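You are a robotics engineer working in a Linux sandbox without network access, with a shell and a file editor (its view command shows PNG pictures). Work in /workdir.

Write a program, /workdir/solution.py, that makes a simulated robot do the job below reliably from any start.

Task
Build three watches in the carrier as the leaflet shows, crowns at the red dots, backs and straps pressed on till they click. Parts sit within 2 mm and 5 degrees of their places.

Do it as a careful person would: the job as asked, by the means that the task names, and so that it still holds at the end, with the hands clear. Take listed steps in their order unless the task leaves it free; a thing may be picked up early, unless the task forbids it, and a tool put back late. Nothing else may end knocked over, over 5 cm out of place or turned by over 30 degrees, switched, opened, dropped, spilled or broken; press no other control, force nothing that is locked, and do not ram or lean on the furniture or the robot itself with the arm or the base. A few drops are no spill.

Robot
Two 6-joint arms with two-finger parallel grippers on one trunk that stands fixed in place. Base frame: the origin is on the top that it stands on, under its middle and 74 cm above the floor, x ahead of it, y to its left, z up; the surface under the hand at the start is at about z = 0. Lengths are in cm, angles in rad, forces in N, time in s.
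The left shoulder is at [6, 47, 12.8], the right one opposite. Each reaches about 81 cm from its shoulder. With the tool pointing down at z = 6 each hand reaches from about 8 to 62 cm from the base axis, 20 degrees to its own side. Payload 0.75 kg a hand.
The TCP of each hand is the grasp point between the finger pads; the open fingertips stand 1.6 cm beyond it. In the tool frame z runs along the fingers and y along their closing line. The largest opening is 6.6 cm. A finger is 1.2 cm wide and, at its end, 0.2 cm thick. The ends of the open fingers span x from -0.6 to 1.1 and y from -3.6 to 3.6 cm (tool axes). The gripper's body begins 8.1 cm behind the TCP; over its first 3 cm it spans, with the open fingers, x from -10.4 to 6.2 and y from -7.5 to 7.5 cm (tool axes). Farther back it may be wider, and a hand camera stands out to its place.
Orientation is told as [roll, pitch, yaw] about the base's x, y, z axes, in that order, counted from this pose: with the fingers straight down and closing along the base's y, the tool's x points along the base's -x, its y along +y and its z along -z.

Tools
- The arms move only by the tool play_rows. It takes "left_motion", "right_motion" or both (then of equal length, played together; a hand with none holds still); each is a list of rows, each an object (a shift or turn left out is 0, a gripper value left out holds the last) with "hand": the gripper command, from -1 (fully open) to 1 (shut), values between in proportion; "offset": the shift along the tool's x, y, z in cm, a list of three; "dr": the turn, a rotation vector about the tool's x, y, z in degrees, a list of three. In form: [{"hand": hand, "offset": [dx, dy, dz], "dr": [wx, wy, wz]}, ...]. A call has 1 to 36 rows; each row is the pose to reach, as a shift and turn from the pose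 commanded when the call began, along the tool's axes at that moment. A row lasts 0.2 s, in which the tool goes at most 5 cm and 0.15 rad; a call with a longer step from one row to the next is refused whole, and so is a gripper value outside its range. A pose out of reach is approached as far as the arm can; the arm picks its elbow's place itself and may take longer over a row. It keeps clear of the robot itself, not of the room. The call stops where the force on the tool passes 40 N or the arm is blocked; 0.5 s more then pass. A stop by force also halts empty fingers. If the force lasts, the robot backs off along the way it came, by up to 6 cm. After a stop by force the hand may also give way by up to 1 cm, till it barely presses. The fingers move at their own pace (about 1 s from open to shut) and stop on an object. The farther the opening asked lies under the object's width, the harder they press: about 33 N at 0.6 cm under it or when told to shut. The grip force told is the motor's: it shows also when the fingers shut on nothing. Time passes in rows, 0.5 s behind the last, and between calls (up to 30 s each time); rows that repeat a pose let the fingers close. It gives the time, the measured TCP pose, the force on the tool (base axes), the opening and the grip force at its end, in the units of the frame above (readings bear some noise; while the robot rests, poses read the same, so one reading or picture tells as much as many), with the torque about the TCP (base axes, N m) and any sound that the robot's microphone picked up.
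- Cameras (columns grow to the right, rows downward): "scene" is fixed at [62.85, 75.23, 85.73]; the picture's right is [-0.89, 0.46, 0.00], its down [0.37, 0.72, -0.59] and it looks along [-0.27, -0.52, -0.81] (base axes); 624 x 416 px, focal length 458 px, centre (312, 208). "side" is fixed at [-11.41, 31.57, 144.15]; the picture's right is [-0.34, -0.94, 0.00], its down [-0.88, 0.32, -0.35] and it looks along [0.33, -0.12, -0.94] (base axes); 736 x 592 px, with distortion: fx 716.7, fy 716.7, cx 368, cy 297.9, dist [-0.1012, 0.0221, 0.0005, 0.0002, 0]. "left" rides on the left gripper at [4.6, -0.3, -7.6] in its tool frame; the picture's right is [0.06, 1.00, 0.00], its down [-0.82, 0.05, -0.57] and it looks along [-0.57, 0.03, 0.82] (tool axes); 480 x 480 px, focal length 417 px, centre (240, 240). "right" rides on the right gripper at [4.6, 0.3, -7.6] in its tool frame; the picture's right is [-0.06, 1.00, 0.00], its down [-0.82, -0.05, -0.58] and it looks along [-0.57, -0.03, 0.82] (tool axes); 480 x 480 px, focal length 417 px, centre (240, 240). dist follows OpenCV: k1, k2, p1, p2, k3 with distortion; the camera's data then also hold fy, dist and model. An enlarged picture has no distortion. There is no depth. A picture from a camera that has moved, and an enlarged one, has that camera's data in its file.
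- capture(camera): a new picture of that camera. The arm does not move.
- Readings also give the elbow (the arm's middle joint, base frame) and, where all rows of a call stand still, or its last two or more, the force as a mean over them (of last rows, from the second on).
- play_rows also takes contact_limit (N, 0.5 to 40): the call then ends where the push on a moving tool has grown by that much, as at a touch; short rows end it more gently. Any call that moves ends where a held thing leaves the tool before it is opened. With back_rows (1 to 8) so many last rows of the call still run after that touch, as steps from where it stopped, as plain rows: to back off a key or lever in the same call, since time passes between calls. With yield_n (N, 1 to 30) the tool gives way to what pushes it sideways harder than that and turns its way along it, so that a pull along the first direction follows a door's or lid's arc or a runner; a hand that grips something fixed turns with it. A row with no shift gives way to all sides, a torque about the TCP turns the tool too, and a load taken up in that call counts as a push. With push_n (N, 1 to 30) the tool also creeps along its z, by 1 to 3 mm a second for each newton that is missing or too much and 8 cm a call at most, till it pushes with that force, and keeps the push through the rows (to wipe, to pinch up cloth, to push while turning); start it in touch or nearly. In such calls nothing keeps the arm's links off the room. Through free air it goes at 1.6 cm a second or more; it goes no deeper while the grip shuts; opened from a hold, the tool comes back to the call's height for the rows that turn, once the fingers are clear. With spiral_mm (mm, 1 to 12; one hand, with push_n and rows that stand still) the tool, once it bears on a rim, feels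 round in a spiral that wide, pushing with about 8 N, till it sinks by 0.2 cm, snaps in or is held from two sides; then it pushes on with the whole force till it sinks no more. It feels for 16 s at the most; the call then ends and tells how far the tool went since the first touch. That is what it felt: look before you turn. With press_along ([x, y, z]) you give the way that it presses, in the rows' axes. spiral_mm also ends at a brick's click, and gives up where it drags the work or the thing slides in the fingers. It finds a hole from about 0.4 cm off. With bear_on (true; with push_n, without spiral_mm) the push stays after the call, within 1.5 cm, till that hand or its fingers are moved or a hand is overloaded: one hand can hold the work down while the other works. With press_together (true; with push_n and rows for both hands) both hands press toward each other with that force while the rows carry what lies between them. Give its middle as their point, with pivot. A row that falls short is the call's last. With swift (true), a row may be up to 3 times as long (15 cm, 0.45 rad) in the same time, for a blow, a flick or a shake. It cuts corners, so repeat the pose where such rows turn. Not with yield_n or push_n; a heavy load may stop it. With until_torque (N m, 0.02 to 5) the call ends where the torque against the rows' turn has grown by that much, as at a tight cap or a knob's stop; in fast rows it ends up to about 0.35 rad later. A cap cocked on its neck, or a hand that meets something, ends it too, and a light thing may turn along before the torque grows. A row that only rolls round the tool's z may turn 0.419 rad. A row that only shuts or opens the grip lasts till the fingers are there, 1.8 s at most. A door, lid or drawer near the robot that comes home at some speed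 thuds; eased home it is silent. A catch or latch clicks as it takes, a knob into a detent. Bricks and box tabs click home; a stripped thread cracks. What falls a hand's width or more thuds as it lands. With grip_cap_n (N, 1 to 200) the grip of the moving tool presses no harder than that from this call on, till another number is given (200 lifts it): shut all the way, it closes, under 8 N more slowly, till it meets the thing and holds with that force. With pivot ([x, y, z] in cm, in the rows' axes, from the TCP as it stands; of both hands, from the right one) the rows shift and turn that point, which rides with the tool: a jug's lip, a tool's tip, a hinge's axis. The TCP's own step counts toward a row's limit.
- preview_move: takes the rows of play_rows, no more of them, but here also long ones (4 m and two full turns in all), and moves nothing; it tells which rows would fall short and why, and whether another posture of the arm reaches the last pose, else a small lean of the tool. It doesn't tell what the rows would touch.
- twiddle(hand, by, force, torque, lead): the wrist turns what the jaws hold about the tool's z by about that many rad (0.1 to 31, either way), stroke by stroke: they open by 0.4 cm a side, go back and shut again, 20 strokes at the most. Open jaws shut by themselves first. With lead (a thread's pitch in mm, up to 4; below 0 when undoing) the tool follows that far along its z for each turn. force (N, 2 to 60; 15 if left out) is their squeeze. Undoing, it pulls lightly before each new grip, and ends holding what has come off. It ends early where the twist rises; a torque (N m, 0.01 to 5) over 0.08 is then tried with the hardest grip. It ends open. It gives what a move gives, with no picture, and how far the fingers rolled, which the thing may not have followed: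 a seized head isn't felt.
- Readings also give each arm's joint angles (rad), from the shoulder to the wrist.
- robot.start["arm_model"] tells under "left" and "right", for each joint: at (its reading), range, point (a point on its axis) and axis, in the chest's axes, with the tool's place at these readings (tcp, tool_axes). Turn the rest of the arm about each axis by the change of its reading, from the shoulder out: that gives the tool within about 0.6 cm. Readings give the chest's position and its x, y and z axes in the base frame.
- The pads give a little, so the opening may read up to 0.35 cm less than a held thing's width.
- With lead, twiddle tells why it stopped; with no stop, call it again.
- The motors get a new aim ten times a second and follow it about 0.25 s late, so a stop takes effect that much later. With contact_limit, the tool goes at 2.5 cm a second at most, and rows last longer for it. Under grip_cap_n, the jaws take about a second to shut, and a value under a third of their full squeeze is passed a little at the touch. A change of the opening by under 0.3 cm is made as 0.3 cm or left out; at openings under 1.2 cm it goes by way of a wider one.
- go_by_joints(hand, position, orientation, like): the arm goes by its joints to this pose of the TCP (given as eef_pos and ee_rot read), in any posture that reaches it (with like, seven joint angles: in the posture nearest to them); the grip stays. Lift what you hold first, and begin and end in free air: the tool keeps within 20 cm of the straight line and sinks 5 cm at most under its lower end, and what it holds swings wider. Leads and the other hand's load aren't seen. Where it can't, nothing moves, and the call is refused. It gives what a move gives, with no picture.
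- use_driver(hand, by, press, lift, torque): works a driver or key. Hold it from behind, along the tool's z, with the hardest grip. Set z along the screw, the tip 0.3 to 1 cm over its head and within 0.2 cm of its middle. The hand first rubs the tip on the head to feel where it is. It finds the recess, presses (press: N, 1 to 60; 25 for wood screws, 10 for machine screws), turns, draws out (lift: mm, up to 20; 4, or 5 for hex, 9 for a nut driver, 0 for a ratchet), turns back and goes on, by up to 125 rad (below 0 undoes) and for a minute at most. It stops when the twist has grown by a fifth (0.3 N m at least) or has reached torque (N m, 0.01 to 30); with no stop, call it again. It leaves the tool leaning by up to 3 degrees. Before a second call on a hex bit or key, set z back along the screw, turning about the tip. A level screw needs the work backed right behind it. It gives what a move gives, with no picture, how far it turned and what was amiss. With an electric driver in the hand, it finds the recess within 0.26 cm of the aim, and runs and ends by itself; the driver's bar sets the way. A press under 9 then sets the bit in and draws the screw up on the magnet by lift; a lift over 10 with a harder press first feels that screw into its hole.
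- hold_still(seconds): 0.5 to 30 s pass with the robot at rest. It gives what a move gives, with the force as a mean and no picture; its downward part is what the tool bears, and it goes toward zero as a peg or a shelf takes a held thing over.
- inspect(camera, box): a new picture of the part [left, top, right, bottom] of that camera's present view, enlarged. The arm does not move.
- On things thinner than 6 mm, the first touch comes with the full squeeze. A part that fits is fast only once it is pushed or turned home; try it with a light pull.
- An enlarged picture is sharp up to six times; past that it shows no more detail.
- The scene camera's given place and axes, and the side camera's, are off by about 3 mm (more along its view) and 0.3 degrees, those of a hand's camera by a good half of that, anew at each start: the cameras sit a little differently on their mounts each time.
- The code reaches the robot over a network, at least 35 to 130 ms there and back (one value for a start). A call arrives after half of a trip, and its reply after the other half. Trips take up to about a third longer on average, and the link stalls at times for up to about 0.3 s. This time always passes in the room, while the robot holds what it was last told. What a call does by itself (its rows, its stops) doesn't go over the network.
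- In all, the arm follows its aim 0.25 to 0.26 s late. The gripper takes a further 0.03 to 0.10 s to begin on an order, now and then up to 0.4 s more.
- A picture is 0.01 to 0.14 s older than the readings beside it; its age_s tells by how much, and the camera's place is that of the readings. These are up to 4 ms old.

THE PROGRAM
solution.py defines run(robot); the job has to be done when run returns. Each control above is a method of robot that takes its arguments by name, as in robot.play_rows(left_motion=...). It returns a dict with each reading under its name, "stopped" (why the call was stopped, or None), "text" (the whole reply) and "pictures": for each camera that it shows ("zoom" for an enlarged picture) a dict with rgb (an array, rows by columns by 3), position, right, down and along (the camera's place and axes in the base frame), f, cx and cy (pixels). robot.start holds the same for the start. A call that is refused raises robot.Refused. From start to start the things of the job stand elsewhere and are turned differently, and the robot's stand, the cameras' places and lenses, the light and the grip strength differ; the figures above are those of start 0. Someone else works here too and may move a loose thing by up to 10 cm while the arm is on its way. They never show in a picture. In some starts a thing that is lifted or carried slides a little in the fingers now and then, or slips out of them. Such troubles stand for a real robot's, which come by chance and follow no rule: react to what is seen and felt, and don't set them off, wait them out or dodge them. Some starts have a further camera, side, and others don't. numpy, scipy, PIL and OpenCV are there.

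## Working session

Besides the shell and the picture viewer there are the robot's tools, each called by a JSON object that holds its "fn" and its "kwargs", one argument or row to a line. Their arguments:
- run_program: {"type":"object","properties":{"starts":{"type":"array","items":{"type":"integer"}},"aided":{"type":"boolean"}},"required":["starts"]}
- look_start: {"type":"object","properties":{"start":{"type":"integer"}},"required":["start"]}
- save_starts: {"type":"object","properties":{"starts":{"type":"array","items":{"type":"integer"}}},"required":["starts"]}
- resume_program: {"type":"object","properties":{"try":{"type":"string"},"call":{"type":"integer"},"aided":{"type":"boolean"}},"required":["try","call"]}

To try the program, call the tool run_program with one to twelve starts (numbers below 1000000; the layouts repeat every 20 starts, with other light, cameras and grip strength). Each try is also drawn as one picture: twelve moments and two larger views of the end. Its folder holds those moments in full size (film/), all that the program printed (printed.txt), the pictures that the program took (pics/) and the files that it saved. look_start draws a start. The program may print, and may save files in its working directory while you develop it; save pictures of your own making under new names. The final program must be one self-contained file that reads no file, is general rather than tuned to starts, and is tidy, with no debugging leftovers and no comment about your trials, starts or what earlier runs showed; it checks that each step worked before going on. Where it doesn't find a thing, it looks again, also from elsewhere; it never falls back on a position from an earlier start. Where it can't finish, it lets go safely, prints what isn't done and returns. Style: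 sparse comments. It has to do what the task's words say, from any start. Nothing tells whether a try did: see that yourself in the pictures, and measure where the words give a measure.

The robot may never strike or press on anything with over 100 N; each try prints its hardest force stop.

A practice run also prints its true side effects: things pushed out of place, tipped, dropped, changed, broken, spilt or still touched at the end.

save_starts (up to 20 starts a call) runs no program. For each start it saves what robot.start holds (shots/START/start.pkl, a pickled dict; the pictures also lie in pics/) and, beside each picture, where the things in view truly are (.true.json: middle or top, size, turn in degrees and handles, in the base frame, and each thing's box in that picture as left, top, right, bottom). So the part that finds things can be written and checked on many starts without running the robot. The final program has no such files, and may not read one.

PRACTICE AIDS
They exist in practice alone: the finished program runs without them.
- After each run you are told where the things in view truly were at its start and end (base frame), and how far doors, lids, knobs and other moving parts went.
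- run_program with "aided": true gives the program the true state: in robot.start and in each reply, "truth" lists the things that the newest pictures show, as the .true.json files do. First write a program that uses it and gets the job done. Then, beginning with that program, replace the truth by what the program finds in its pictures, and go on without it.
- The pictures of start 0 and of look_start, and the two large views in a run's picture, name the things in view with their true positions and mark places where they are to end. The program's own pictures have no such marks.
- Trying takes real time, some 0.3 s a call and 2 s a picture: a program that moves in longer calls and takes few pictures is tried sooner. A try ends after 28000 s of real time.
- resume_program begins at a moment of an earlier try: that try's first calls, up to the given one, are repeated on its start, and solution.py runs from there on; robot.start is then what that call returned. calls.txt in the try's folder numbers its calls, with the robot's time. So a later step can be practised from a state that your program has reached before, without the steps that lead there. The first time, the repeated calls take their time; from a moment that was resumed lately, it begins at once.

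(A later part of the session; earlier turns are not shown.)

```bash
cd /workdir && sed -n 1,480p src/g_job.py
```

```text
# ---------------------------------------------------------------- the job

class Hold:
    """A way to grip a part: the fingertips' place and turn on it, and its width there.
    With a final hold the part can be seated or, if it lies upside down, turned over."""

    def __init__(self, point, yaw, width, cost=0.0, final=True, lean=0):
        self.hand, self.width, self.cost, self.final = leaning(upright(*point, np.radians(yaw)), lean), width, cost, final
        self.leans = (0, 6) if lean else (0, 6, -6, 12, -12, 18, -18)
        self.place = point, yaw % 180


def across(places, z, width, cost, final=False):
    return [Hold((0, y, z), yaw, width, cost + 0.1 * (yaw < 0), final) for y in places for yaw in (90, -90)]


def along(z, width, cost, final=False):
    return [Hold((0, 0, z), yaw, width, cost + 0.1 * (yaw == 0), final) for yaw in (180, 0)]


def strap_holds(*places):
    return [Hold((0, y, 0.25), yaw, 2.2, 0.7 * k + 2 * (yaw < 0), k < 2) for k, y in enumerate(places) for yaw in (90, -90)]


def under_holds(first, second, z, width, *places):
    return ([Hold((0, y, z + 0.17), yaw, width, lean=-28) for y, yaw in ((first, 90), (second, -90))]
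            + across({first, second, *places}, z, width, 0.0))


class Kind:
    """How a kind of part is handled. entry and release are heights over the seat; play is the leeway sideways."""

    def __init__(self, side, ground, z, base, seat, room, squeeze, entry, release, play, top, holds, under):
        self.side, self.ground, self.z = side, ground, z
        self.base, self.seat = base, pose(seat)
        self.room, self.squeeze, self.top, self.holds = room, squeeze, top, (holds, under)
        self.entry, self.release, self.play = entry, release, play


KINDS = {
    'case': Kind('left', 'mat', 0.0, None, (0, 0, 0.035), 1.0, 10, 0.36, (-0.1, 0.15), 0.15, (0, 0, 0.3),
                 [Hold((0, 0, 0.58), yaw, 4.6, yaw / 1800) for yaw in (0, 180)]
                 + across((-0.95, 0.95), 0.58, 3.9, 1.5, True) + across((-2.8, 2.8), 0.45, 2.98, 3.0),
                 under_holds(1.3, -1.3, 0.25, 3.9) + across((-2.8, 2.8), 0.45, 2.98, 1.5)),
    'board': Kind('left', 'tray', 1.3, 'case', (0, 0, 0.325), 0.32, 8, 0.75, (0.45, 0.78), 0.15, (0, -0.2, 0.12),
                  across((-0.35,), 0.12, 2.6, 0.0, True) + across((0.35, -1.05), 0.12, 2.6, 1.5, True) + along(0.12, 3.65, 2.0),
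                  under_holds(0, 0, 0.1, 3.18, -0.8, 0.7) + along(0.1, 3.86, 0.5)),
    'cell': Kind('left', 'tray', 1.3, 'board', (0, -0.35, 0.12), 0.9, 6, 0.3, (-0.1, 0.1), 0.07, (0, 0, 0.35),
                 across((0,), 0.18, 2.1, 0.0, True) + along(0.18, 2.5, 1.0) + across((-0.8, 0.8), 0.18, 2.1, 2.0),
                 under_holds(0.6, -0.6, 0.13, 2.1) + along(0.13, 2.5, 0.5)),
    'back': Kind('right', 'tray', 1.3, 'case', (0, 0, 0.78), 0.9, 8, 0.3, (0.0, 0.3), 0.12, (0, 0, 0.6),
                 along(0.12, 4.5, 0.0, True) + across((0,), 0.12, 3.8, 0.2, True) + across((-1.1, 1.1), 0.12, 3.8, 2.0),
                 under_holds(0, 0, 0.08, 3.8, -1.1, 1.1) + along(0.08, 4.5, 0.5)),
    'buckle': Kind('right', 'tray', 1.0, 'case', (0, -2.35, 0.325), 1.0, 10, 0.63, (0.0, 0.4), 0.15, (0, -0.35, 0.6),
                   strap_holds(-3.1, -4.3, -1.8, -5.6, -0.5), under_holds(-5.6, -2.5, 0.2, 2.2, -4, -0.5)),
    'holed': Kind('right', 'tray', 1.0, 'case', (0, 2.35, 0.325), 1.0, 10, 0.63, (0.0, 0.4), 0.15, (0, 0.35, 0.6),
                  strap_holds(1.8, 5.0, 3.4, 7.0, 0.5, 9.5), under_holds(3, 8.9, 0.1, 2.2, 6, 0.5)),
}
STRAPS = ('buckle', 'holed')
PRESSED = ('back', *STRAPS)
ENLARGED = {'cell': ((0, 0, 0.4), 3.2)}
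SPARE = {'case': (-8.6, 8.6), 'board': (-9.6, -6.5, 8.6), 'cell': (-10, -6.5, 8.6), 'back': (-9.4, -6.5, 8.6),
         'buckle': (-3.3, 14.5), 'holed': (-12.0, 2.8)}
VIEWS = {'left': [(38, 20, 0), (36, 44, 0), (17, 14, -90), (17, 33, -150), (53, 42, 0), (30, 58, 40), (26, 28, 0),
                  (29, 3, 0), (14, 0, -90), (46, 30, 0), (20, 64, 90)],
         'right': [(27, -24, 0), (28, -44, 0), (22, -33, 30), (36, -34, 0), (36, -50, 0), (24, -14, 0), (34, -16, 0),
                   (20, -48, 60), (20, -24, 60), (28, -60, -30), (29, -3, 0)]}
BODY = np.array([[x, k * y, -z] for k in (-1, 0, 1) for x, y, z in (
    (-10.6, 3, 10), (-10.6, 3, 16), (-6.5, 5, 10), (-2.5, 7.5, 10), (2.5, 7.5, 10), (6.5, 2.5, 10))])
LYING = [0.2, 0.2, 0.005, 0.002, 0.002, 0.05]
ALOFT = 5.5
PRESSES, ATTEMPTS, ROUNDS = 3, 16, 3


def fingertips(openings):
    """Points that the ends of the fingers take up at these openings, with a small margin."""
    return np.array([[x * (1 + 0.6 * up), k * (opening / 2 + thick * (0.22 + 0.4 * up)), 0.02 - up] for opening in openings
                     for k in (-1, 1) for x in (-0.6, -0.2, 0.2, 0.6) for thick in (0, 1) for up in (0, 0.25, 0.6, 1.2)])


class Part:
    def __init__(self, name, lane, tint):
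        self.name, self.kind, self.lane = name, KINDS[name], lane
        self.tint = tint if tints_of(name)[0] else None
        self.label = '%s of the %s watch' % (name + ' strap' * (name in STRAPS), tint)
        self.at = self.base = self.watch = self.inside = None
        self.trail, self.tried = [], []
        self.done = self.clicked = self.taken = self.missed = False
        self.touches, self.proud, self.losses = 0, np.inf, 0
        self.lay(False)

    def lay(self, under):
        """Note whether it lies upside down."""
        self.under, self.form = under, self.name + ' under' * under
        self.shape, self.middle = shape_of(self.form, self.tint), bounds(self.form).mean(0)
        self.holds = self.kind.holds[under]

    @property
    def seat(self):
        return (pose((self.lane, 0, 0)) if self.base is None else self.base.at) @ self.kind.seat

    def on_plate(self, x=0.0, y=0.0):
        droop = {'buckle': 0.018, 'holed': -0.018}.get(self.form, 0)
        return pose((x, y, PLATE - 3 * abs(droop)), turn([droop, 0, 0]))

    def lose(self, *places):
        filled = self.name == 'case' and self.watch[1].done
        self.at, self.trail = self.seat if filled else None, [np.array(xy[:2]) for xy in places]
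        self.done, self.losses = False, self.losses + 1

    def fault(self):
        """How far it is from its seat: sideways, in height, in tilt and in yaw."""
        off = inv(self.seat) @ self.at
        return norm(off[:2, 3]), off[2, 3], np.pi if self.under else tilt_of(off), abs(yaw_of(off))

    def seated(self):
        """Whether it lies in its seat, or on it if it has yet to be pressed."""
        side, height, tilt, yaw = self.fault()
        if self.name in PRESSED:
            return side < 0.22 and height < (0.24 if self.name == 'back' else 0.4) and tilt < 0.12 and yaw < 0.07
        return side < 0.17 and height < 0.13 and tilt < 0.06 and yaw < 0.07

    def lies_level(self):
        """Whether its height is known, because it lies on the plate or on the floor of its seat."""
        return (self.seated() and self.name not in PRESSED) or (tilt_of(self.at) < 0.09 and self.at[2, 3] < PLATE + 0.3)

    def home(self):
        if self.name in PRESSED:
            return self.clicked
        if self.name == 'cell':
            # A cell fits tightly and may stand too little proud to show, so the fingertips feel its height.
            return self.caught() and self.proud < 0.05 * self.touches
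        return self.seated()

    def fix(self):
        """From now on it goes along with its case."""
        if self.clicked:
            self.at = self.seat
        self.done, self.touches, self.inside = True, 0, inv(self.watch[0].at) @ self.at

    def caught(self):
        """Whether it hangs on the rim of its seat."""
        side, height, tilt, yaw = self.fault()
        return side < (0.3 if self.base else 0.6) and height < self.kind.entry + 0.1 and tilt < 0.3 and yaw < 0.15


class Job:
    def __init__(self, robot):
        self.sounds = Counter()
        self.arms = {side: Arm(robot, side, self.sounds) for side in ('left', 'right')}
        self.Refused = robot.Refused
        self.parts, self.shots, self.gone, self.losses, self.vain = [], [], [], [], []
        self.carrier = self.shape = None
        self.fresh = {side: list(views) for side, views in VIEWS.items()}

    def other(self, arm):
        return self.arms['right' if arm.side == 'left' else 'left']

    # ------------------------------------------------------------ moving about

    def hazard(self, arm, hand):
        """How far the gripper's body would come into the room of the leaflet, the pole or the arm's own foot."""
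        x, y, z = apply(hand, BODY).T
        depth = [6 - np.hypot(x, y), 11 - norm(np.c_[x, y] - arm.chain.shoulder[:2], axis=1)]
        if self.carrier is not None:
            depth.append(np.minimum(x - self.carrier[0, 3] - 21.5 - 0.55 * z, 36 - np.abs(y)) / 3)
        return 2 * max(0, np.max(depth))

    def strain(self, arm, hand, rise=3.0):
        """How awkward a hand pose is for an arm."""
        q = arm.joints_for(hand) if arm.span(hand) < 67 else None
        if q is None or (rise and arm.joints_for(lifted(hand, rise)) is None):
            return np.inf
        return (5 * max(0, 1.25 - q[2]) ** 2 + 12 * max(0, 0.9 - q[2]) + 4 * max(0, abs(q[5]) - 2.7)
                + self.hazard(arm, hand))

    def park(self, arm):
        if not arm.parked:
            self.go(arm, upright(26, 42 * arm.sign, 20), alone=False)
            arm.parked = True

    def clearance(self, arm, goal):
        """The least height over a place at which what the hand holds passes over the trays and the watches."""
        corners = np.vstack([apply(hand @ arm.grasp, arm.held.shape.corners()) - hand[:3, 3] for hand in (arm.hand, goal)])
        margin = 0.8 + 0.06 * norm(corners, axis=1).max() + max(0.2, -corners[:, 2].min())
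        carrier = arm.carrier(goal)
        tall = carrier[2, 3] + (1.5 if any(p.name == 'back' and p.at is not None for p in self.parts) else 1.1)

        def floor(xy):
            outside = np.abs(apply(inv(carrier), corners + [*xy, 0])[:, :2]) - [10.5, 12]
            return margin + np.interp(norm(np.maximum(outside, 0), axis=1).min(), [2, 5], [tall, 1.9])

        return floor

    def go(self, arm, goal, opening=None, height=ALOFT, alone=True):
        if alone:
            self.park(self.other(arm))
        floor = self.clearance(arm, goal) if arm.held else lambda xy: height
        if self.carrier is not None and (norm(apart(arm.hand, goal)[:3]) > 12 or norm(apart(arm.hand, goal)[3:]) > 0.6):
            # Beside the leaflet the hand comes and goes without turning.
            for T in (arm.hand, goal):
                if T[0, 3] > self.carrier[0, 3] + 18:
                    xy = self.carrier[0, 3] + 11, T[1, 3] + 3 * arm.sign
                    via = pose((*xy, max(T[2, 3], floor(xy))), T[:3, :3])
                    if arm.joints_for(via) is not None:
                        arm.travel(via, floor, opening)
        arm.travel(goal, floor, opening)

    def view(self, arm, x, y, heading, height, sides=(0,)):
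        """The best hand pose from which, shifted to these sides, to look at a place, or None."""
        options = []
        for swing in np.radians([0, 30, -30, 60, -60, 90, -90, 135, -135, 180]):
            for lean in (0, 12, -12):
                hand = leaning(upright(0, 0, height, heading + swing), lean)
                eye, ray = (hand @ inv(arm.mount))[:3, 3], hand[:3, :3] @ [-0.45, 0, 1]
                hand[:2, 3] = (x, y) - (eye + ray * (1.2 - eye[2]) / ray[2])[:2]
                strain = max(self.strain(arm, hand @ pose((0, side, 0)), 0) for side in sides)
                options.append((strain + 0.8 * abs(swing) + lean / 30, hand))
            if min(cost for cost, _ in options) < 0.8 * abs(swing) + 0.3:
                break
        cost, hand = min(options, key=lambda option: option[0])
        return hand if cost < 8 else None

    def shoot(self, arm, x, y, heading, height=23.0):
        hand = self.view(arm, x, y, heading, height)
        if hand is None:
            return None
        self.go(arm, hand, OPEN)
        pic = arm.look()
        pic.found, pic.arm = {}, arm
        self.shots.append(pic)
        return pic

    # ------------------------------------------------------------ the carrier

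    def find_carrier(self):
        plain = shape_of('carrier', ('other',) * 3)
        labels = [[], [], []]
        for arm in (self.arms['right'], self.arms['left']):
            places = [(30, 3 * arm.sign), (30, 14 * arm.sign), (22, 5 * arm.sign), (38, 5 * arm.sign), (30, -6 * arm.sign)]
            if self.carrier is not None:
                places.insert(0, apply(self.carrier, (-4 * arm.sign, 0, 0))[:2])
            for x, y in places:
                pic = self.shoot(arm, x, y, 0.0, 19.0)
                nests = detect(pic, 'nest', 'plate', 1.4, -np.pi / 2) if pic else []
                fits = [fit(pic, plain, inv(pic.eye) @ T @ pose((-lane, 0, 0)), [1, 1, 1, 0.06, 0.06, 0.06], pic.blocked,
                            reach=16) for _, T, _ in nests[:2] for lane in LANES]
                best = best_of(fits)
                if best.share > 0.7:
                    self.carrier = arm.learn(pic, best.M)
                    arm.note_carrier(self.carrier)
                    for seen, lane in zip(labels, LANES):
                        like = Likeness(pic, [(shape_of('nest', 'pink'), best.M @ pose((lane, 0, 0)))] + pic.blocked)
                        if like.shown > 0.5 and 'pink' in like.colours:
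                            seen.append((like.rosy['pink'], like.colours['pink'].sum() / like.colours['gold'].sum()))
                    if arm.side == 'right' or all(labels):
                        break
        if not (all(labels) and all(arm.carriers for arm in self.arms.values())):
            raise Trouble('the carrier was not found')
        rosy, light = np.array([np.max(seen, 0) for seen in labels]).T
        pink = rosy.argmax()
        black = min((k for k in range(3) if k != pink), key=lambda k: light[k])
        self.prepare(tuple('pink' if k == pink else 'black' if k == black else 'white' for k in range(3)))

    def prepare(self, tints):
        self.tints, self.shape = tints, shape_of('carrier', tints)
        watches = [[Part(name, lane, tint) for name in KINDS] for lane, tint in zip(LANES, tints)]
        for watch in watches:
            for part in watch:
                part.watch, part.base = watch, next((p for p in watch if p.name == part.kind.base), None)
        # Pink goes first, since in a glare it may pass for white.
        self.parts = list(chain(*zip(*sorted(watches, key=lambda watch: watch[0].tint != 'pink'))))

    def scene(self, arm, pic, M, but=None):
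        """All that a picture shows, with the carrier at M."""
        things = [(p.shape, M @ p.at) for p in self.parts if p.at is not None and p is not but]
        if arm.held not in (None, but):
            things.append((arm.held.shape, arm.mount @ arm.grasp))
        return things + [(self.shape, M)] * (but is not self) + pic.blocked

    def carrier_in(self, arm, pic):
        """Fit the carrier in a picture that was taken after a long move."""
        M, fits = inv(pic.eye) @ arm.carrier(), []
        for slide in (30, 60):
            fits.append(fit(pic, self.shape, M, [1, 1, 1, 0.06, 0.06, 0.06], self.scene(arm, pic, M, self), 'mat', slide, 16))
            if fits[-1].share > 0.6:
                break
        return best_of(fits)

    def sight(self, arm, rough=False, needed=True):
        """Look at the carrier and at what the hand holds; gives the picture, with the carrier's pose in it."""
        pic = arm.look()
        pic.M = inv(pic.eye) @ arm.carrier()
        M = self.carrier_in(arm, pic).M if rough else pic.M
        if arm.held:
            self.check_grasp(arm, pic, self.scene(arm, pic, M, arm.held))
        f = fit(pic, self.shape, M, [1, 1, 1, 0.03, 0.03, 0.03], self.scene(arm, pic, M, self), slide=8, reach=5.5)
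        if f.share > 0.4 and f.count * f.share > 25:
            arm.note_carrier(arm.learn(pic, f.M))
            pic.M = f.M
        elif needed:
            raise Trouble('the carrier is not where it was')
        return pic

    def locate(self, arm, pic, part, M, doubt, others, ground, slide):
        """Fit a part that is expected at M in the picture, or within slide px of that."""
        reach = 5.5 if slide < 12 else 11
        if part.name in ENLARGED:
            middle, size = ENLARGED[part.name]
            at = apply(M, middle)
            zoom = arm.enlarge(pic, at, size + 2 * slide * at[2] / pic.f)
            pic, slide, reach = zoom, slide * zoom.f / pic.f, 1.5 * reach
        f = fit(pic, part.shape, M, doubt, others, ground, slide, reach)
        if part.name == 'holed' and 0.45 < f.share < 0.92:
            # One hole may have been taken for the next.
            rival = best_of(fit(pic, part.shape, f.M @ pose((0, y, 0)), doubt, others, ground, 0, 5.5) for y in (-0.7, 0.7))
            f = rival if rival.share > f.share + 0.06 and rival.count > f.count else f
        return f

    def check_grasp(self, arm, pic, others):
        """Fit the held part, which can only slide and turn between the pads."""
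        part = arm.held

        def attempt(pitch, loose, slide):
            grasp = pose(R=turn([0, pitch, 0])) @ arm.grasp
            R, p = inv(grasp)[:3, :3], inv(grasp)[:3, 3]
            spread = np.block([[R, np.cross(p, R.T).T], [np.zeros((3, 3)), R]])
            spread *= [0.1 * loose, 0.03, 0.1 * loose, 0.008 * loose, 0.02 * loose, 0.008]
            return self.locate(arm, pic, part, arm.mount @ grasp, spread @ spread.T, others, 'plate', slide)

        if arm.opening < arm.width - 0.4:
            raise Trouble('the %s has slipped from the fingers' % part.label)
        best = attempt(0, 1, 0)
        if best.share < 0.75:
            rival = best_of(attempt(pitch, 5, 30) for pitch in (0, 0.12, -0.12, 0.3, -0.3, 0.55, -0.55))
            if rival.count * rival.share > 1.3 * best.count * best.share:
                best = rival
        if best.share < 0.4:
            raise Trouble('the %s is not in the fingers as it was' % part.label)
        arm.grasp = inv(arm.mount) @ best.M

    def measure(self, arm, pic, part, doubt, slide=8, least=0.5):
        """Fit a part that lies on the carrier; says whether it showed."""
        if part.form == 'case':
            part.shape = shape_of('watch' if part.watch[3].clicked else 'case', part.tint)
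        f = self.locate(arm, pic, part, pic.M @ part.at, doubt, self.scene(arm, pic, pic.M, part), 'plate', slide)
        if f.share < least or f.count < 26:
            return False
        part.at = inv(pic.M) @ f.M
        for p in part.watch[1:] if part.name == 'case' else ():
            p.at = part.at @ p.inside if p.done else p.at
        return True

    def level_off(self, arm, pic, part):
        """Measure a part better where its height is known."""
        if part.lies_level():
            rest = pose((0, 0, part.seat[2, 3])) if part.seated() else part.on_plate()
            eye = inv(pic.M)[:3, 3]
            ray = part.at[:3, 3] - eye
            part.at = flat(*(eye + ray * (rest[2, 3] - eye[2]) / ray[2])[:2], 0, yaw_of(part.at)) @ rest
            self.measure(arm, pic, part, LYING)

    def shift_watch(self, arm, pic, case):
        """A case has some play in its nest, and may be pushed up onto the rim."""
        if (not self.measure(arm, pic, case, [0.1, 0.1, 0.003, 0.001, 0.001, 0.02])
                and self.measure(arm, pic, case, [0.4, 0.4, 0.15, 0.05, 0.05, 0.1], 25, 0.7)):
            self.level_off(arm, pic, case)
        if case.done and (case.fault()[0] > 0.2 or case.fault()[1] > 0.13):
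            case.done, case.touches = False, 0

    # ------------------------------------------------------------ finding a part

    def unknown(self, pic, part, T):
        """Whether a pose is no picture on the leaflet, no part already known and none that was taken away since."""
        age = self.shots.index(pic) if pic in self.shots else len(self.shots)
        printed = part.name != 'case' and T[0, 3] > self.carrier[0, 3] + 21 and abs(T[1, 3]) < 40
        gone = any(name == part.name and when > age and norm(T[:2, 3] - xy) < 3 for name, xy, when in self.gone)
        known = any(p.name == part.name and p.at is not None and norm(apart(self.on_carrier(pic.arm, p.at), T)[:2]) < 1.2
                    for p in self.parts)
        return not (printed or gone or known)

    def sightings(self, pic, part):
        """Where a picture shows such a part as it was laid out."""
        if part.name not in pic.found:
            heading = None if part.name == 'case' else yaw_of(self.carrier)
            pic.found[part.name] = sorted(detect(pic, part.name, part.kind.ground, part.kind.z, heading), key=lambda s: -s[2])
        return [flat(*T[:3, 3], yaw_of(T)) for tint, T, _ in pic.found[part.name]
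                if tint == part.tint and self.unknown(pic, part, T)]

    def laid_out(self, part):
        """Where such a part was seen before, or is seen in new pictures."""
        side = part.kind.side
        for pic in self.shots[::-1]:
            if pic.arm.side == side:
                yield from self.sightings(pic, part)
        while self.fresh[side]:
            x, y, heading = self.fresh[side].pop(0)
            pic = self.shoot(self.arms[side], x, y, np.radians(heading))
            if pic:
                yield from self.sightings(pic, part)

    def confirm(self, part, guess):
        """The pose of a part that was laid out, seen from close by, or None."""
        plan = self.plan(part, lambda arm: guess)
        self.gone.append((part.name, guess[:2, 3], len(self.shots)))
        pic = plan and self.shoot(plan[0], *apply(guess, part.middle)[:2], heading_of(guess @ plan[2]),
                                  15.0 if part.name == 'holed' else 13.0)
        seen = [T for T in (self.sightings(pic, part) if pic else ()) if part.tint or norm(apart(T, guess)[:2]) < 4]
        return min(seen, key=lambda T: norm(apart(T, guess)[:2]), default=None)

    def register(self, pic):
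        """If the newest picture shows the carrier, all that lies on it is known there."""
        f, pic.known = self.carrier_in(pic.arm, pic), []
        if f.share > 0.6 and f.count > 100:
            pic.arm.note_carrier(pic.arm.learn(pic, f.M))
            pic.known = self.scene(pic.arm, pic, f.M)

    def stray(self, pic, part, T):
        """Whether a pose may be that of a dropped part, and not of one that still waits in its place."""
        waiting = [W for old in self.shots if part.taken and part.name in old.found for W in self.sightings(old, part)]
        return self.unknown(pic, part, T) and all(norm(apart(W, T)[:2]) > 1.5 for W in waiting)

    def dropped(self, pic, part, xy, reach):
        """Where the newest picture may show the part, lying anyhow within reach of xy, and whether upside down."""
        self.register(pic)
        found = [(merit - 0.25 * under, under, T) for under in (False, True)[:2 - (part.name in STRAPS)]
                 for merit, T in strays(pic, part.name + ' under' * under, part.tint, xy, reach)]
        return [(under, T) for merit, under, T in sorted(found, key=lambda s: -s[0]) if merit > 0.85 and self.stray(pic, part, T)]

    def search(self, part, places):
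        """Look round places where a part was lost, from three sides."""
        for k, heading in enumerate(np.radians([0, 70, -70]) + 0.5 * np.sin(2.4 * (part.losses - 1))):
            for xy in places:
                arm = min(self.arms.values(), key=lambda arm: norm(xy - arm.chain.shoulder[:2]))
                pic = self.shoot(arm, *xy, heading, 18.0 - 2 * k)
                if pic:
                    yield from self.dropped(pic, part, xy, 11)[:2]
                    seat = self.on_carrier(arm, part.seat)
                    if part.taken and norm(apply(seat, part.middle)[:2] - xy) < 8:
                        yield False, seat

    def sweep(self, part):
        """Look everywhere."""
        views = [(arm, x, y, np.radians(h)) for arm in self.arms.values() for x, y, h in VIEWS[arm.side]]
        for arm, x, y, heading in sorted(views, key=lambda view: view[0].side != part.kind.side):
            pic = self.shoot(arm, x, y, heading + 0.25, 20.0)
            if pic:
                yield from self.dropped(pic, part, (x, y), 13)[:1]

    def examine(self, arm, part, guess, heading):
        """Settle how a dropped part lies, from two pictures taken close by; gives its pose and the last picture."""
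        middle = apply(guess, part.middle)[:2]
        hand = self.view(arm, *middle, heading, 8.0, (-2.5, 2.5))
        if hand is None:
            return None, None
        pics = []
        for side in (-2.5, 2.5):
            self.go(arm, hand @ pose((0, side, 0)), OPEN)
            pics.append(arm.look())
        first, pic = pics
        pic.arm, shift = arm, inv(first.told) @ pic.told
        self.register(pic)
        first.eye, first.known = pic.eye @ inv(shift), [(shape, shift @ M) for shape, M in pic.known]
        options = [(1.15, part.under, None)]
        for under in (False, True)[:2 - (part.name in STRAPS)]:
            form = part.name + ' under' * under
            starts = [T for p in pics for _, T in strays(p, form, part.tint, middle, 3)[:2]]
            for start in starts + [guess, flat(*guess[:3, 3], yaw_of(guess))] * (under == part.under):
                merit, T = fit_pair(pics, form, part.tint, start)
                if merit and self.stray(pic, part, T):
                    options.append((merit + 0.15 * sum(telltale(p, form, part.tint, T) for p in pics), under, T))
        _, under, T = max(options, key=lambda option: option[0])
        part.lay(under)
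        return T, pic

    def check_side(self, arm, part, T):
        """Settle which side of a strap is up: on its underside, the block at its end stands proud of the band."""
        end = np.sign(part.middle[1])
```

```bash
cd /workdir && sed -n 480,975p src/g_job.py; cat final.py
```

```text
        end = np.sign(part.middle[1])
        out = (T[:3, 3] - arm.chain.shoulder)[:2]
        heading = yaw_of(T) + np.pi * (T[:2, 0] @ out < 0)
        pic = self.shoot(arm, *apply(T, (0, 1.5 * end, 0))[:2], heading, 6.0)
        if pic is None:
            return T
        M = fit(pic, part.shape, inv(pic.eye) @ T, [1, 1, 0.5, 0.02, 0.02, 0.04], pic.blocked, 'plate', 30, 11).M
        zoom = arm.enlarge(pic, apply(M, (0, 0.9 * end, 0.4)), 4.0)
        rise = pose((0, 0, 0.285 if part.name == 'holed' else 0.11))
        upper, under = (fit(zoom, shape_of(form, part.tint), start, [0.1, 0.1, 0.1, 0.01, 0.03, 0.02], pic.blocked, 'plate', 12, 11)
                        for form, start in ((part.name, M), (part.name + ' under', M @ rise)))
        part.lay(bool(under.share > upper.share + 0.03))
        return T @ rise if part.under else T

    def retrieve(self, part, guesses):
        """The pose of a dropped part at the first of the guesses that proves right, and the picture that shows it."""
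        for under, guess in guesses:
            part.lay(under)
            middle = apply(guess, part.middle)[:2]
            if sum(norm(middle - xy) < 1.2 for xy in self.vain) < 2:
                plan = self.plan(part, lambda arm: guess)
                T, pic = self.examine(plan[0], part, guess, heading_of(guess @ plan[2])) if plan else (None, None)
                if T is not None:
                    return T, pic
                self.vain.append(middle)
        return None, None

    def find(self, part):
        """The pose of a part, checked from close by; None if it lies on the carrier, where its place is noted."""
        self.vain = []
        T, pic = self.retrieve(part, self.search(part, part.trail))
        if T is None and part.taken:
            self.losses.append((part.name, part.tint, part.trail[0]))
        for guess in self.laid_out(part) if T is None and not part.taken else ():
            part.lay(False)
            part.trail, T = [], self.confirm(part, guess)
            if T is None:
                part.lose(apply(guess, part.middle))
                T, pic = self.retrieve(part, self.search(part, part.trail))
            if T is not None:
                break
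        if T is None:
            places = [xy for *sort, xy in self.losses if sort == [part.name, part.tint]]
            T, pic = self.retrieve(part, chain(self.search(part, places), self.sweep(part)))
        if T is None:
            part.missed = True
            raise Trouble('the %s was not found' % part.label)
        self.gone.append((part.name, T[:2, 3], len(self.shots)))
        if part.form == 'back' and abs(wrap(yaw_of(T) - yaw_of(self.carrier))) > np.pi / 2:
            T = T @ flat(yaw=np.pi)
        if pic is None:
            return T
        arm, carrier = pic.arm, pic.arm.carrier()
        part.trail = [apply(T, part.middle)[:2]]
        if part.name in STRAPS:
            T = self.check_side(arm, part, T)
        x, y, _ = apply(inv(carrier) @ T, part.middle)
        if not pic.known or abs(x) > 12.5 or abs(y - 1.2) > 13.6:
            return T
        part.at = inv(carrier) @ T
        if part.fault()[0] < 0.4 and not part.under:
            grip = self.plan(part, lambda arm: self.on_carrier(arm, part.at))
            arm, grip = (grip[0], grip[2]) if grip else (arm, part.holds[0].hand)
            self.go(arm, lifted(self.on_carrier(arm, part.at) @ grip, 2.0), OPEN)
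            self.inspect(arm, part, rough=True)
        return None

    # ------------------------------------------------------------ planning

    def on_carrier(self, arm, at):
        return arm.carrier(self.carrier @ at) @ at

    def spare_places(self, part):
        taken = [apply(p.at, p.middle) for p in self.parts if p.at is not None and not p.done and p is not part]
        spots = [part.on_plate(x, y) for x in (-4, 4) for y in SPARE[part.name]]
        return [T for T in spots if all(norm(apply(T, part.middle) - at) > 7 for at in taken)] or spots

    def room(self, part, hold, at):
        """How much wider than a part at that place the fingers can come down beside it; 0 if something is in their way."""
        things = [(self.shape, np.eye(4))] + [(p.shape, p.at) for p in self.parts if p.at is not None and p is not part]
        most = min(0.9 if part.under else part.kind.room, (1.0, 0.5, 0.32)[len(part.tried) % 3])
        bottom = apply(at, part.shape.corners())[:, 2].min()
        for room in (most, 0.5, 0.32):
            points = apply(lifted(at @ hold.hand, 0.06), fingertips((hold.width + 0.1, hold.width + room + 0.1)))
            points[:, 2] = np.maximum(points[:, 2], bottom + 0.15)
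            if room <= most and not any(shape.holds(apply(inv(T), points)).any() for shape, T in things):
                return room
        return 0

    def best_grip(self, arm, holds, poses):
        best = np.inf, None, None
        for hold, price in holds:
            for lean in hold.leans:
                grip, cost = leaning(hold.hand, lean), price + (lean / 19) ** 2
                for T in poses:
                    if cost < best[0]:
                        cost += self.strain(arm, T @ grip)
                if cost < best[0]:
                    best = cost, hold, grip
        return best

    def brink(self, arm):
        """The cost and the hand pose, over the carrier's far edge, with which an arm can turn a part over."""
        hands = [leaning(upright(x, FAR_EDGE + 1, PLATE + 2, np.pi / 2), 40) for x in (-4, 4)]
        return min(((self.strain(arm, self.on_carrier(arm, hand)), hand) for hand in hands), key=lambda pair: pair[0])

    def last_move(self, arm, part, holds, T):
        """The cost, hold and grip with which an arm takes a part from T to its seat, or turns it over."""
        poses = [T] if part.under else [T, self.on_carrier(arm, part.seat)]
        cost, hold, grip = self.best_grip(arm, [pair for pair in holds if pair[0].final], poses)
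        return cost + (self.brink(arm)[0] if part.under else 0), hold, grip

    def plan(self, part, where, aside=False):
        """The arm, hold and grip for a part that lies at where(arm), and the spare place, if it needs to go there first."""
        arm = self.arms[part.kind.side]
        T = where(arm)
        at = inv(arm.carrier(T)) @ T if part.at is None else part.at
        holds = [(hold, hold.cost + 2.5 * part.tried.count(hold.place) + 8 * (self.room(part, hold, at) == 0)
                  + 8 * abs((T @ hold.hand)[2, 1])) for hold in part.holds]
        holds.sort(key=lambda pair: pair[1])
        options = [(np.inf,) * 5]
        # A part that lies aslant is gripped roughly, so it is first laid flat.
        if tilt_of(T) < 0.15 and not aside:
            options += [(*self.last_move(arm, part, holds, where(arm)), arm, None) for arm in self.arms.values()]
        if min(option[0] for option in options) > 1.2:
            usual = [(hold, hold.cost) for hold in part.holds]
            holds = [pair for pair in holds if not (part.under and pair[0].final)]
            for spot in self.spare_places(part):
                more = min(self.last_move(arm, part, usual, self.on_carrier(arm, spot))[0] for arm in self.arms.values())
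                more += 4 if part.at is not None and part.lies_level() else 1.2
                for arm in self.arms.values() if more < min(option[0] for option in options) else ():
                    cost, hold, grip = self.best_grip(arm, holds, [where(arm), self.on_carrier(arm, spot)])
                    options.append((cost + more, hold, grip, arm, spot))
        cost, hold, grip, arm, spot = min(options, key=lambda option: option[0])
        return (arm, hold, grip, spot) if cost < 40 else None

    # ------------------------------------------------------------ handling

    def servo(self, arm, observe, goal, across, low, high, tries=4, learn=True, spare=0.0):
        """Move until a look shows the hand at goal(): within across sideways (at the last try spare more), and between
        low and high over it."""
        sink = 0
        for left in range(tries)[::-1]:
            arm.settle(lifted(goal(), -sink), across * 0.7, min(-low, high) * 0.7, 3 if learn else 1, learn)
            observe()
            point = arm.grasp if arm.held else np.eye(4)
            miss = apart(goal() @ point, arm.hand @ point)
            if (norm(miss[:2]) < across + spare * (left == 0) and low < miss[2] < high and abs(miss[5]) < 0.025
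                    and norm(miss[3:5]) < 0.05):
                return True
            if not learn and miss[2] > high:
                sink = min(0.25, sink + 0.7 * miss[2])
        return False

    def pick(self, arm, part, hold, grip, T):
        """Take a part that lies about at T."""
        kind, where = part.kind, [T]
        room = self.room(part, hold, inv(arm.carrier(T)) @ T if part.at is None else part.at) or 0.32
        strayed = bool(part.trail) if part.at is None else not part.lies_level()

        def fail(how):
            part.lose(apply(where[0], part.middle))
            raise Trouble(how % part.label)

        def observe(rough=False):
            if part.at is not None:
                pic = self.sight(arm, rough, False)
                doubt = [0.2, 0.2, 0.03, 0.01, 0.01, 0.05] if strayed else LYING
                if not self.measure(arm, pic, part, doubt, 15 if rough else 8):
                    fail('the %s is not where it was put')
                where[0] = arm.carrier() @ part.at
                return
            pic = arm.look()
            tilt = 0.04 if rough else 0.015
            f = max((self.locate(arm, pic, part, inv(pic.eye) @ where[0], [1, 1, 1, tilt, tilt, 0.1], pic.blocked, ground,
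                                 35 if rough else 10) for ground in (('mat', 'tray') if strayed else (kind.ground,))),
                    key=lambda f: f.share)
            if f.share < 0.5:
                fail('the %s is not where it was seen')
            where[0] = pic.eye @ f.M if strayed else arm.learn(pic, f.M)

        def goal(height):
            return where[0] @ lifted(grip, height)

        part.trail = [apply(T, part.middle)[:2]]
        clear = bounds(part.form)[1, 2] - grip[2, 3] + 0.35 + 0.5 * abs(hold.hand[2, 0])
        sink = min(0.4, 0.12 * (1 + len(part.tried))) if strayed else 0.08 * (part.form == 'board')
        part.tried.append(hold.place)
        self.go(arm, goal(3.0), min(OPEN, hold.width + 2.5))
        observe(True)
        arm.fingers(hold.width + room)
        close = min(0.15, room / 4)
        if not self.servo(arm, observe, lambda: goal(clear), close, -0.25, 0.4, spare=0.05):
            raise Trouble('the hand did not come to rest over the %s' % part.label)
        self.servo(arm, observe, lambda: goal(-sink), close + 0.12, -0.15, 0.1 + 0.08 * (sink > 0), 3, False)
        grasp = inv(arm.hand) @ where[0]
        if inv(grasp)[2, 3] - grip[2, 3] > 0.25:
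            fail('the fingers did not get down round the %s')
        arm.fingers(0, grip_cap_n=kind.squeeze)
        if abs(arm.opening - hold.width + 0.05) > 0.25:
            arm.fingers(max(hold.width, arm.opening) + room)
            fail('the fingers missed the %s')
        square = np.zeros(6)
        square[1] = -(grasp @ grip)[1, 3]
        square[[3, 5]] = -turn_of(grasp @ grip)[[0, 2]]
        arm.held, arm.grasp, arm.width = part, step_pose(square) @ grasp, arm.opening
        part.at, part.tried, part.touches, part.proud, part.clicked, part.taken = None, [], 0, np.inf, False, True
        arm.step(lifted(arm.hand, 1.5), False)

    def turn_over(self, arm):
        """Draw the hanging end of the held part over the carrier's far edge, which swings it right side up."""
        part, hand = arm.held, self.brink(arm)[1]

        def goal(carrier, y, z):
            corners = apply(hand @ arm.grasp, part.shape.corners())
            return carrier @ pose((0, FAR_EDGE + y - corners[:, 1].min(), PLATE + z - corners[:, 2].min())) @ hand

        known = arm.levels, arm.carriers
        self.go(arm, goal(arm.carrier(self.carrier @ hand), -9, 3.0))
        self.sight(arm, True)
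        carrier, (arm.levels, arm.carriers) = arm.carrier(), known
        self.go(arm, goal(carrier, 1.2, 1.0))
        arm.settle(goal(carrier, 1.2, -0.7), 0.3, 0.1)
        x, _, z = (inv(carrier) @ arm.hand)[:3, 3]
        length = z - PLATE + 1
        for y, z in ((0.6 * length, z), (length + 1.2, PLATE + 1.0)):
            arm.step(carrier @ pose((x, FAR_EDGE - y, z), hand[:3, :3]), False)
        arm.fingers(arm.opening + 1)
        arm.held = None
        part.lay(False)
        part.lose(apply(carrier, (x, FAR_EDGE - 1.2 - np.ptp(bounds(part.form)[:, 1]) / 2, 0)))
        arm.step(arm.hand @ pose((0, 0, -2.5)), False)

    def put(self, arm, spot):
        """Set the held part into its seat, or onto a spare place of the carrier."""
        part, kind = arm.held, arm.held.kind
        first, width = arm.grasp, arm.opening

        def goal(height):
            # A strap comes down well off the case, which would tip if the strap touched its rim.
            out = np.sign(part.middle[1]) * np.interp(height, [0.2, 0.8], [0.08, 0.22]) * (part.name in STRAPS)
            at = part.seat @ pose((0, out, 0)) if spot is None else spot
            return lifted(self.on_carrier(arm, at), height) @ inv(arm.grasp)

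        def observe(rough=False):
            self.sight(arm, rough, rough or spot is None)
            slid = step_of(arm.grasp @ inv(first))
            if spot is None and (abs(slid[0]) > 0.6 or abs(slid[4]) > 0.2):
                raise Trouble('the %s has slid in the fingers' % part.label)

        self.go(arm, goal(2.0))
        observe(True)
        for attempt in range(4):
            if spot is None:
                entry, (low, high), across, play = kind.entry, kind.release, 0.08, kind.play
                if part.name == 'cell':
                    # The fingertips come to rest on the board's frame.
                    low, high = np.add(kind.release, max(0.1, 0.33 - inv(arm.grasp)[2, 3]))
            else:
                entry, (low, high), across, play = 0.8, (-0.2, 0.3), 0.25, 0.35
            aim = (low + high) / 2
            self.servo(arm, observe, lambda: goal(entry + 0.25), across, -0.2, 0.25)
            high += 0.05 * attempt - aim
            if self.servo(arm, observe, lambda: goal(aim), play, low - aim, high, 3, False, 0.04 * attempt) or self.sounds['snap']:
                break
        else:
            raise Trouble('the %s did not go down into its place' % part.label)
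        at = inv(arm.carrier()) @ arm.hand @ arm.grasp
        inside = spot is None and part.name in ('board', 'cell')
        arm.fingers(width + (0.32 if inside else 0.8))
        if inside and part.name == 'board':
            # The open fingers would lift the case; they close again over the board, which has dropped into it.
            arm.fingers(width - 0.4)
            if arm.opening > width - 0.15:
                arm.fingers(0)
                raise Trouble('the %s did not drop into the case' % part.label)
        elif inside and arm.squeeze > 3:
            arm.fingers(arm.opening + 0.3)
        at[2, 3] = (part.seat if spot is None else spot)[2, 3] + 0.12 * (spot is None and part.name in PRESSED)
        part.at, arm.held = at, None
        arm.step(lifted(arm.hand, 1.5), False)
        self.inspect(arm, part, 4.0 if part.name == 'holed' else 1.0)

    def inspect(self, arm, part, back=1.0, rough=False):
        """Look at a part that was let go, from that far back; if it does not show, from elsewhere."""
        here, at = arm.hand, part.at
        for shift, rise in ((-back, 2.0), (1.5 if back > 0 else -2.5, 4.5)):
            hand = flat(*here[:2, 3], here[2, 3] + rise, heading_of(here)) @ pose((shift, 0, 0))
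            hand[:3, :3] = here[:3, :3]
            self.go(arm, hand if arm.joints_for(hand) is not None else here, OPEN, 0)
            pic = self.sight(arm, rough)
            if part.base:
                self.shift_watch(arm, pic, part.watch[0])
            if ((not rough and self.measure(arm, pic, part, [0.2, 0.2, 0.2, 0.05, 0.05, 0.05]))
                    or self.measure(arm, pic, part, [0.5, 0.5, 0.4, 0.2, 0.2, 0.2], 40)):
                break
        else:
            part.lose(apply(self.on_carrier(arm, at), part.middle))
            raise Trouble('the %s is not where it was let go' % part.label)
        self.level_off(arm, pic, part)

    def handiest(self, hands):
        """The arm and the pose, out of hand poses on the carrier with their costs, that are the least trouble."""
        options = [(cost + self.strain(arm, self.on_carrier(arm, hand)) + arm.parked
                    + 0.2 * abs(wrap(heading_of(self.carrier @ hand) - heading_of(arm.hand))), arm, hand)
                   for arm in self.arms.values() for hand, cost in hands]
        return min(options, key=lambda option: option[0])[1:]

    def look_along(self, part):
        """Look at a strap and its watch from the side, where a gap between them shows."""
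        arm, hand = self.handiest([(upright(part.lane, 5 * np.sign(part.middle[1]), 7, yaw), 0) for yaw in (0, np.pi)])
        self.go(arm, self.on_carrier(arm, hand), OPEN)
        pic = self.sight(arm, True)
        self.shift_watch(arm, pic, part.watch[0])
        at = part.at = part.seat
        if self.measure(arm, pic, part, [0.3, 0.3, 0.08, 0.03, 0.02, 0.05], 15):
            if not part.seated():
                part.done = part.clicked = False
        elif not (part.clicked or self.sounds['snap']):
            part.lose(apply(self.on_carrier(arm, at), part.middle))

    def touch(self, part, spot, opening, point, forces, sway=0.0):
        """Bring the fingertips down to spot on the carrier and press at a point of it; gives the arm."""
        turns = (0, np.pi) if opening else np.pi / 2 * np.array([1, -1, 2, 0])
        arm, hand = self.handiest([(spot @ leaning(upright(0, 0, 0, yaw), lean) @ pose((-0.45 * np.sign(lean), 0, 0)),
                                    (lean / 9) ** 2) for yaw in turns for lean in (0, 6, -6, 12, -12)])

        def goal(height):
            return lifted(self.on_carrier(arm, hand), height)

        self.go(arm, goal(2.5), opening, 4.5)
        self.sight(arm, True)
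        if not self.servo(arm, lambda: self.sight(arm), lambda: goal(0.6), 0.1, -0.2, 0.25, spare=0.1):
            raise Trouble('the hand did not come to rest over the %s' % part.label)
        part.touches += 1
        arm.step(goal(0.1), False)
        arm.press(apply(inv(hand) @ spot, point), forces, sway)
        self.free(arm)
        if part.name == 'cell':
            self.sight(arm)
            part.proud = (inv(arm.carrier() @ part.seat) @ arm.hand @ inv(hand) @ spot)[2, 3] - part.kind.top[2]
        arm.step(goal(1.5), False)
        part.at = flat(*part.at[:2, 3], part.seat[2, 3], yaw_of(part.at))
        return arm

    def nudge(self, part):
        """Rub a part, with all that lies in it, down off the rim of its seat."""
        forces = (4, 9 + 4 * part.touches) if part.name == 'cell' else (4,)
        top = part if part.base else [p for p in part.watch[:4] if p is part or p.at is not None and p.caught()][-1]
        spot = flat(*apply(top.at, top.kind.top), yaw_of(top.seat))
        self.inspect(self.touch(part, spot, 0, (0, 0, 0), forces, 3.0), part)

    def press(self, part):
        """Press a back home with the shut fingers, or a strap with one finger while the other holds the watch down."""
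        forces = (4, 8, 12, 16, 20, 23, 26, 29, 32, 35)
        if part.name == 'back':
            self.inspect(self.touch(part, part.seat @ pose(part.kind.top), 0, (0, 0, 0), forces), part)
        else:
            end, roll = np.sign(part.middle[1]), 0.064 + 0.015 * min(part.touches, 2)
            spot = part.seat @ pose((0, -1.97 * end, 0.6 + 2.3 * roll), turn([-roll * end, 0, 0]))
            self.touch(part, spot, 4.4, (0, 1.8 * end, 0), forces)
            self.look_along(part)

    def refasten(self, part):
        """Find what has popped off the watch of a part: by eye, or else by pressing until something clicks."""
        suspects = sorted((p for p in part.watch if p.clicked), key=lambda p: (p.name == 'back', p is part))
        checks = [(self.look_along, p) for p in suspects if p.name in STRAPS] + [(self.press, p) for p in suspects]
        for check, p in checks:
            self.sounds['snap'] = 0
            check(p)
            if self.sounds['snap'] or not p.clicked:
                return
        for p in suspects[:1]:
            p.done = p.clicked = False

    def free(self, arm):
        """Get the hand back into free air after a stop."""
        if arm.sent is None:
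            for _ in range(4):
                if arm.hand[2, 3] > 4.5:
                    break
                arm.send([np.r_[arm.hand[2, :3] * k, 0, 0, 0] for k in (0.7, 1.4, 2.1, 2.1)])
            arm.anchor()

    def recover(self, blind=False):
        """Lift the hands clear after a fault, and lay down what one still holds."""
        for arm in self.arms.values():
            part, place = arm.held, arm.hand[:2, 3]
            if part:
                for _ in range(4):
                    before = arm.opening
                    arm.fingers(0)
                    if arm.opening > before - 0.03:
                        break
                if arm.opening < 0.1:
                    arm.held, start = None, part.trail[0]
                    part.lose(place + unit(start - place) * min(4, norm(start - place)), (start + place) / 2, start)
            self.free(arm)
            if arm.hand[2, 3] < 4:
                arm.step(lifted(arm.hand, 1.5), False)
            if arm.held:
                spot = min(self.spare_places(part), key=lambda T: self.strain(arm, self.on_carrier(arm, T) @ inv(arm.grasp))
                           + 0.01 * norm(self.on_carrier(arm, T)[:2, 3] - place))
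                if not blind and abs(arm.opening - arm.width) < 0.3:
                    return self.put(arm, spot)
                goal = self.on_carrier(arm, spot) @ inv(arm.grasp)
                goal = goal if self.strain(arm, goal) < 8 else upright(*place, 3.2, heading_of(arm.hand))
                self.go(arm, lifted(goal, 1.5))
                arm.settle(lifted(goal, 0.5), 0.5, 0.25)
                arm.fingers(arm.opening + 1)
                arm.held = None
                part.lose(arm.hand[:, 3])
                arm.step(lifted(arm.hand, 1.5), False)

    def move(self, part, T):
        """Take a part, from T or else from its place on the carrier, to its seat or a step toward it."""
        def where(arm):
            return self.on_carrier(arm, part.at) if T is None else T

        # What will not click is laid aside, to be looked at anew with what is under it.
        aside = part.name in PRESSED and part.touches >= PRESSES
        plan = self.plan(part, where, aside)
        if plan is None:
            part.lose(apply(where(self.arms['left']), part.middle))
            raise Trouble('the %s is out of reach' % part.label)
        arm, hold, grip, spot = plan
        self.pick(arm, part, hold, grip, where(arm))
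        if part.under and spot is None:
            return self.turn_over(arm)
        self.put(arm, spot)
        if aside:
            part.lose(apply(where(arm), part.middle))
            if part.name == 'back':
                part.watch[2].done, part.watch[2].proud = False, np.inf

    def advance(self, part):
        """Take the next step toward getting a part home."""
        T = self.find(part) if part.at is None and not part.clicked else None
        if T is None and part.home():
            part.fix()
        elif T is None and part.seated() and part.name in PRESSED and part.touches < PRESSES:
            if part.touches == 1:
                self.nudge(part.watch[0])
            self.press(part)
        elif T is None and part.caught() and part.name not in STRAPS and part.touches < PRESSES:
            self.nudge(part)
        else:
            self.move(part, T)

    def attempt(self, step, *args):
        """Take a step, and after any trouble get the hands free; says whether the step worked."""
        actions = [lambda: step(*args), self.recover] + [lambda: self.recover(True)] * 2
        for action in actions:
            try:
                action()
                return action is actions[0]
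            except (Trouble, self.Refused, ValueError) as trouble:
                print(trouble)
        return False

    def install(self, last):
        """Work on a part, and first on any part before it that has come undone."""
        parts = last.watch[:last.watch.index(last) + 1]
        for _ in range(ATTEMPTS):
            part = next((p for p in parts if not p.done), None)
            if part is None or part.missed:
                return
            self.sounds.clear()
            self.attempt(self.advance, part)
            part.clicked |= part.name in PRESSED and self.sounds['snap'] > 0
            for _ in range(3):
                if self.sounds['pop'] and self.attempt(self.refasten, part):
                    self.sounds['pop'] -= 1

    def build(self):
        for _ in range(ROUNDS):
            if not (self.parts or self.attempt(self.find_carrier)):
                continue
            for part in self.parts:
                part.missed = False
                if not part.done and all(p.done for p in part.watch[:part.watch.index(part)]):
                    self.install(part)
            for part in self.parts[::-1]:
                if part.name in STRAPS and part.done:
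                    self.attempt(self.look_along, part)
            if all(p.done for p in self.parts):
                return

    def finish(self):
        self.attempt(self.recover)
        for arm in 2 * list(self.arms.values()):
            self.attempt(self.park, arm)
        undone = [p.label for p in self.parts if not p.done] if self.parts else ['everything']
        print('not done: ' + ', '.join(undone) if undone else 'the three watches are built')


def run(robot):
    job = Job(robot)
    try:
        job.build()
    finally:
        job.finish()
```

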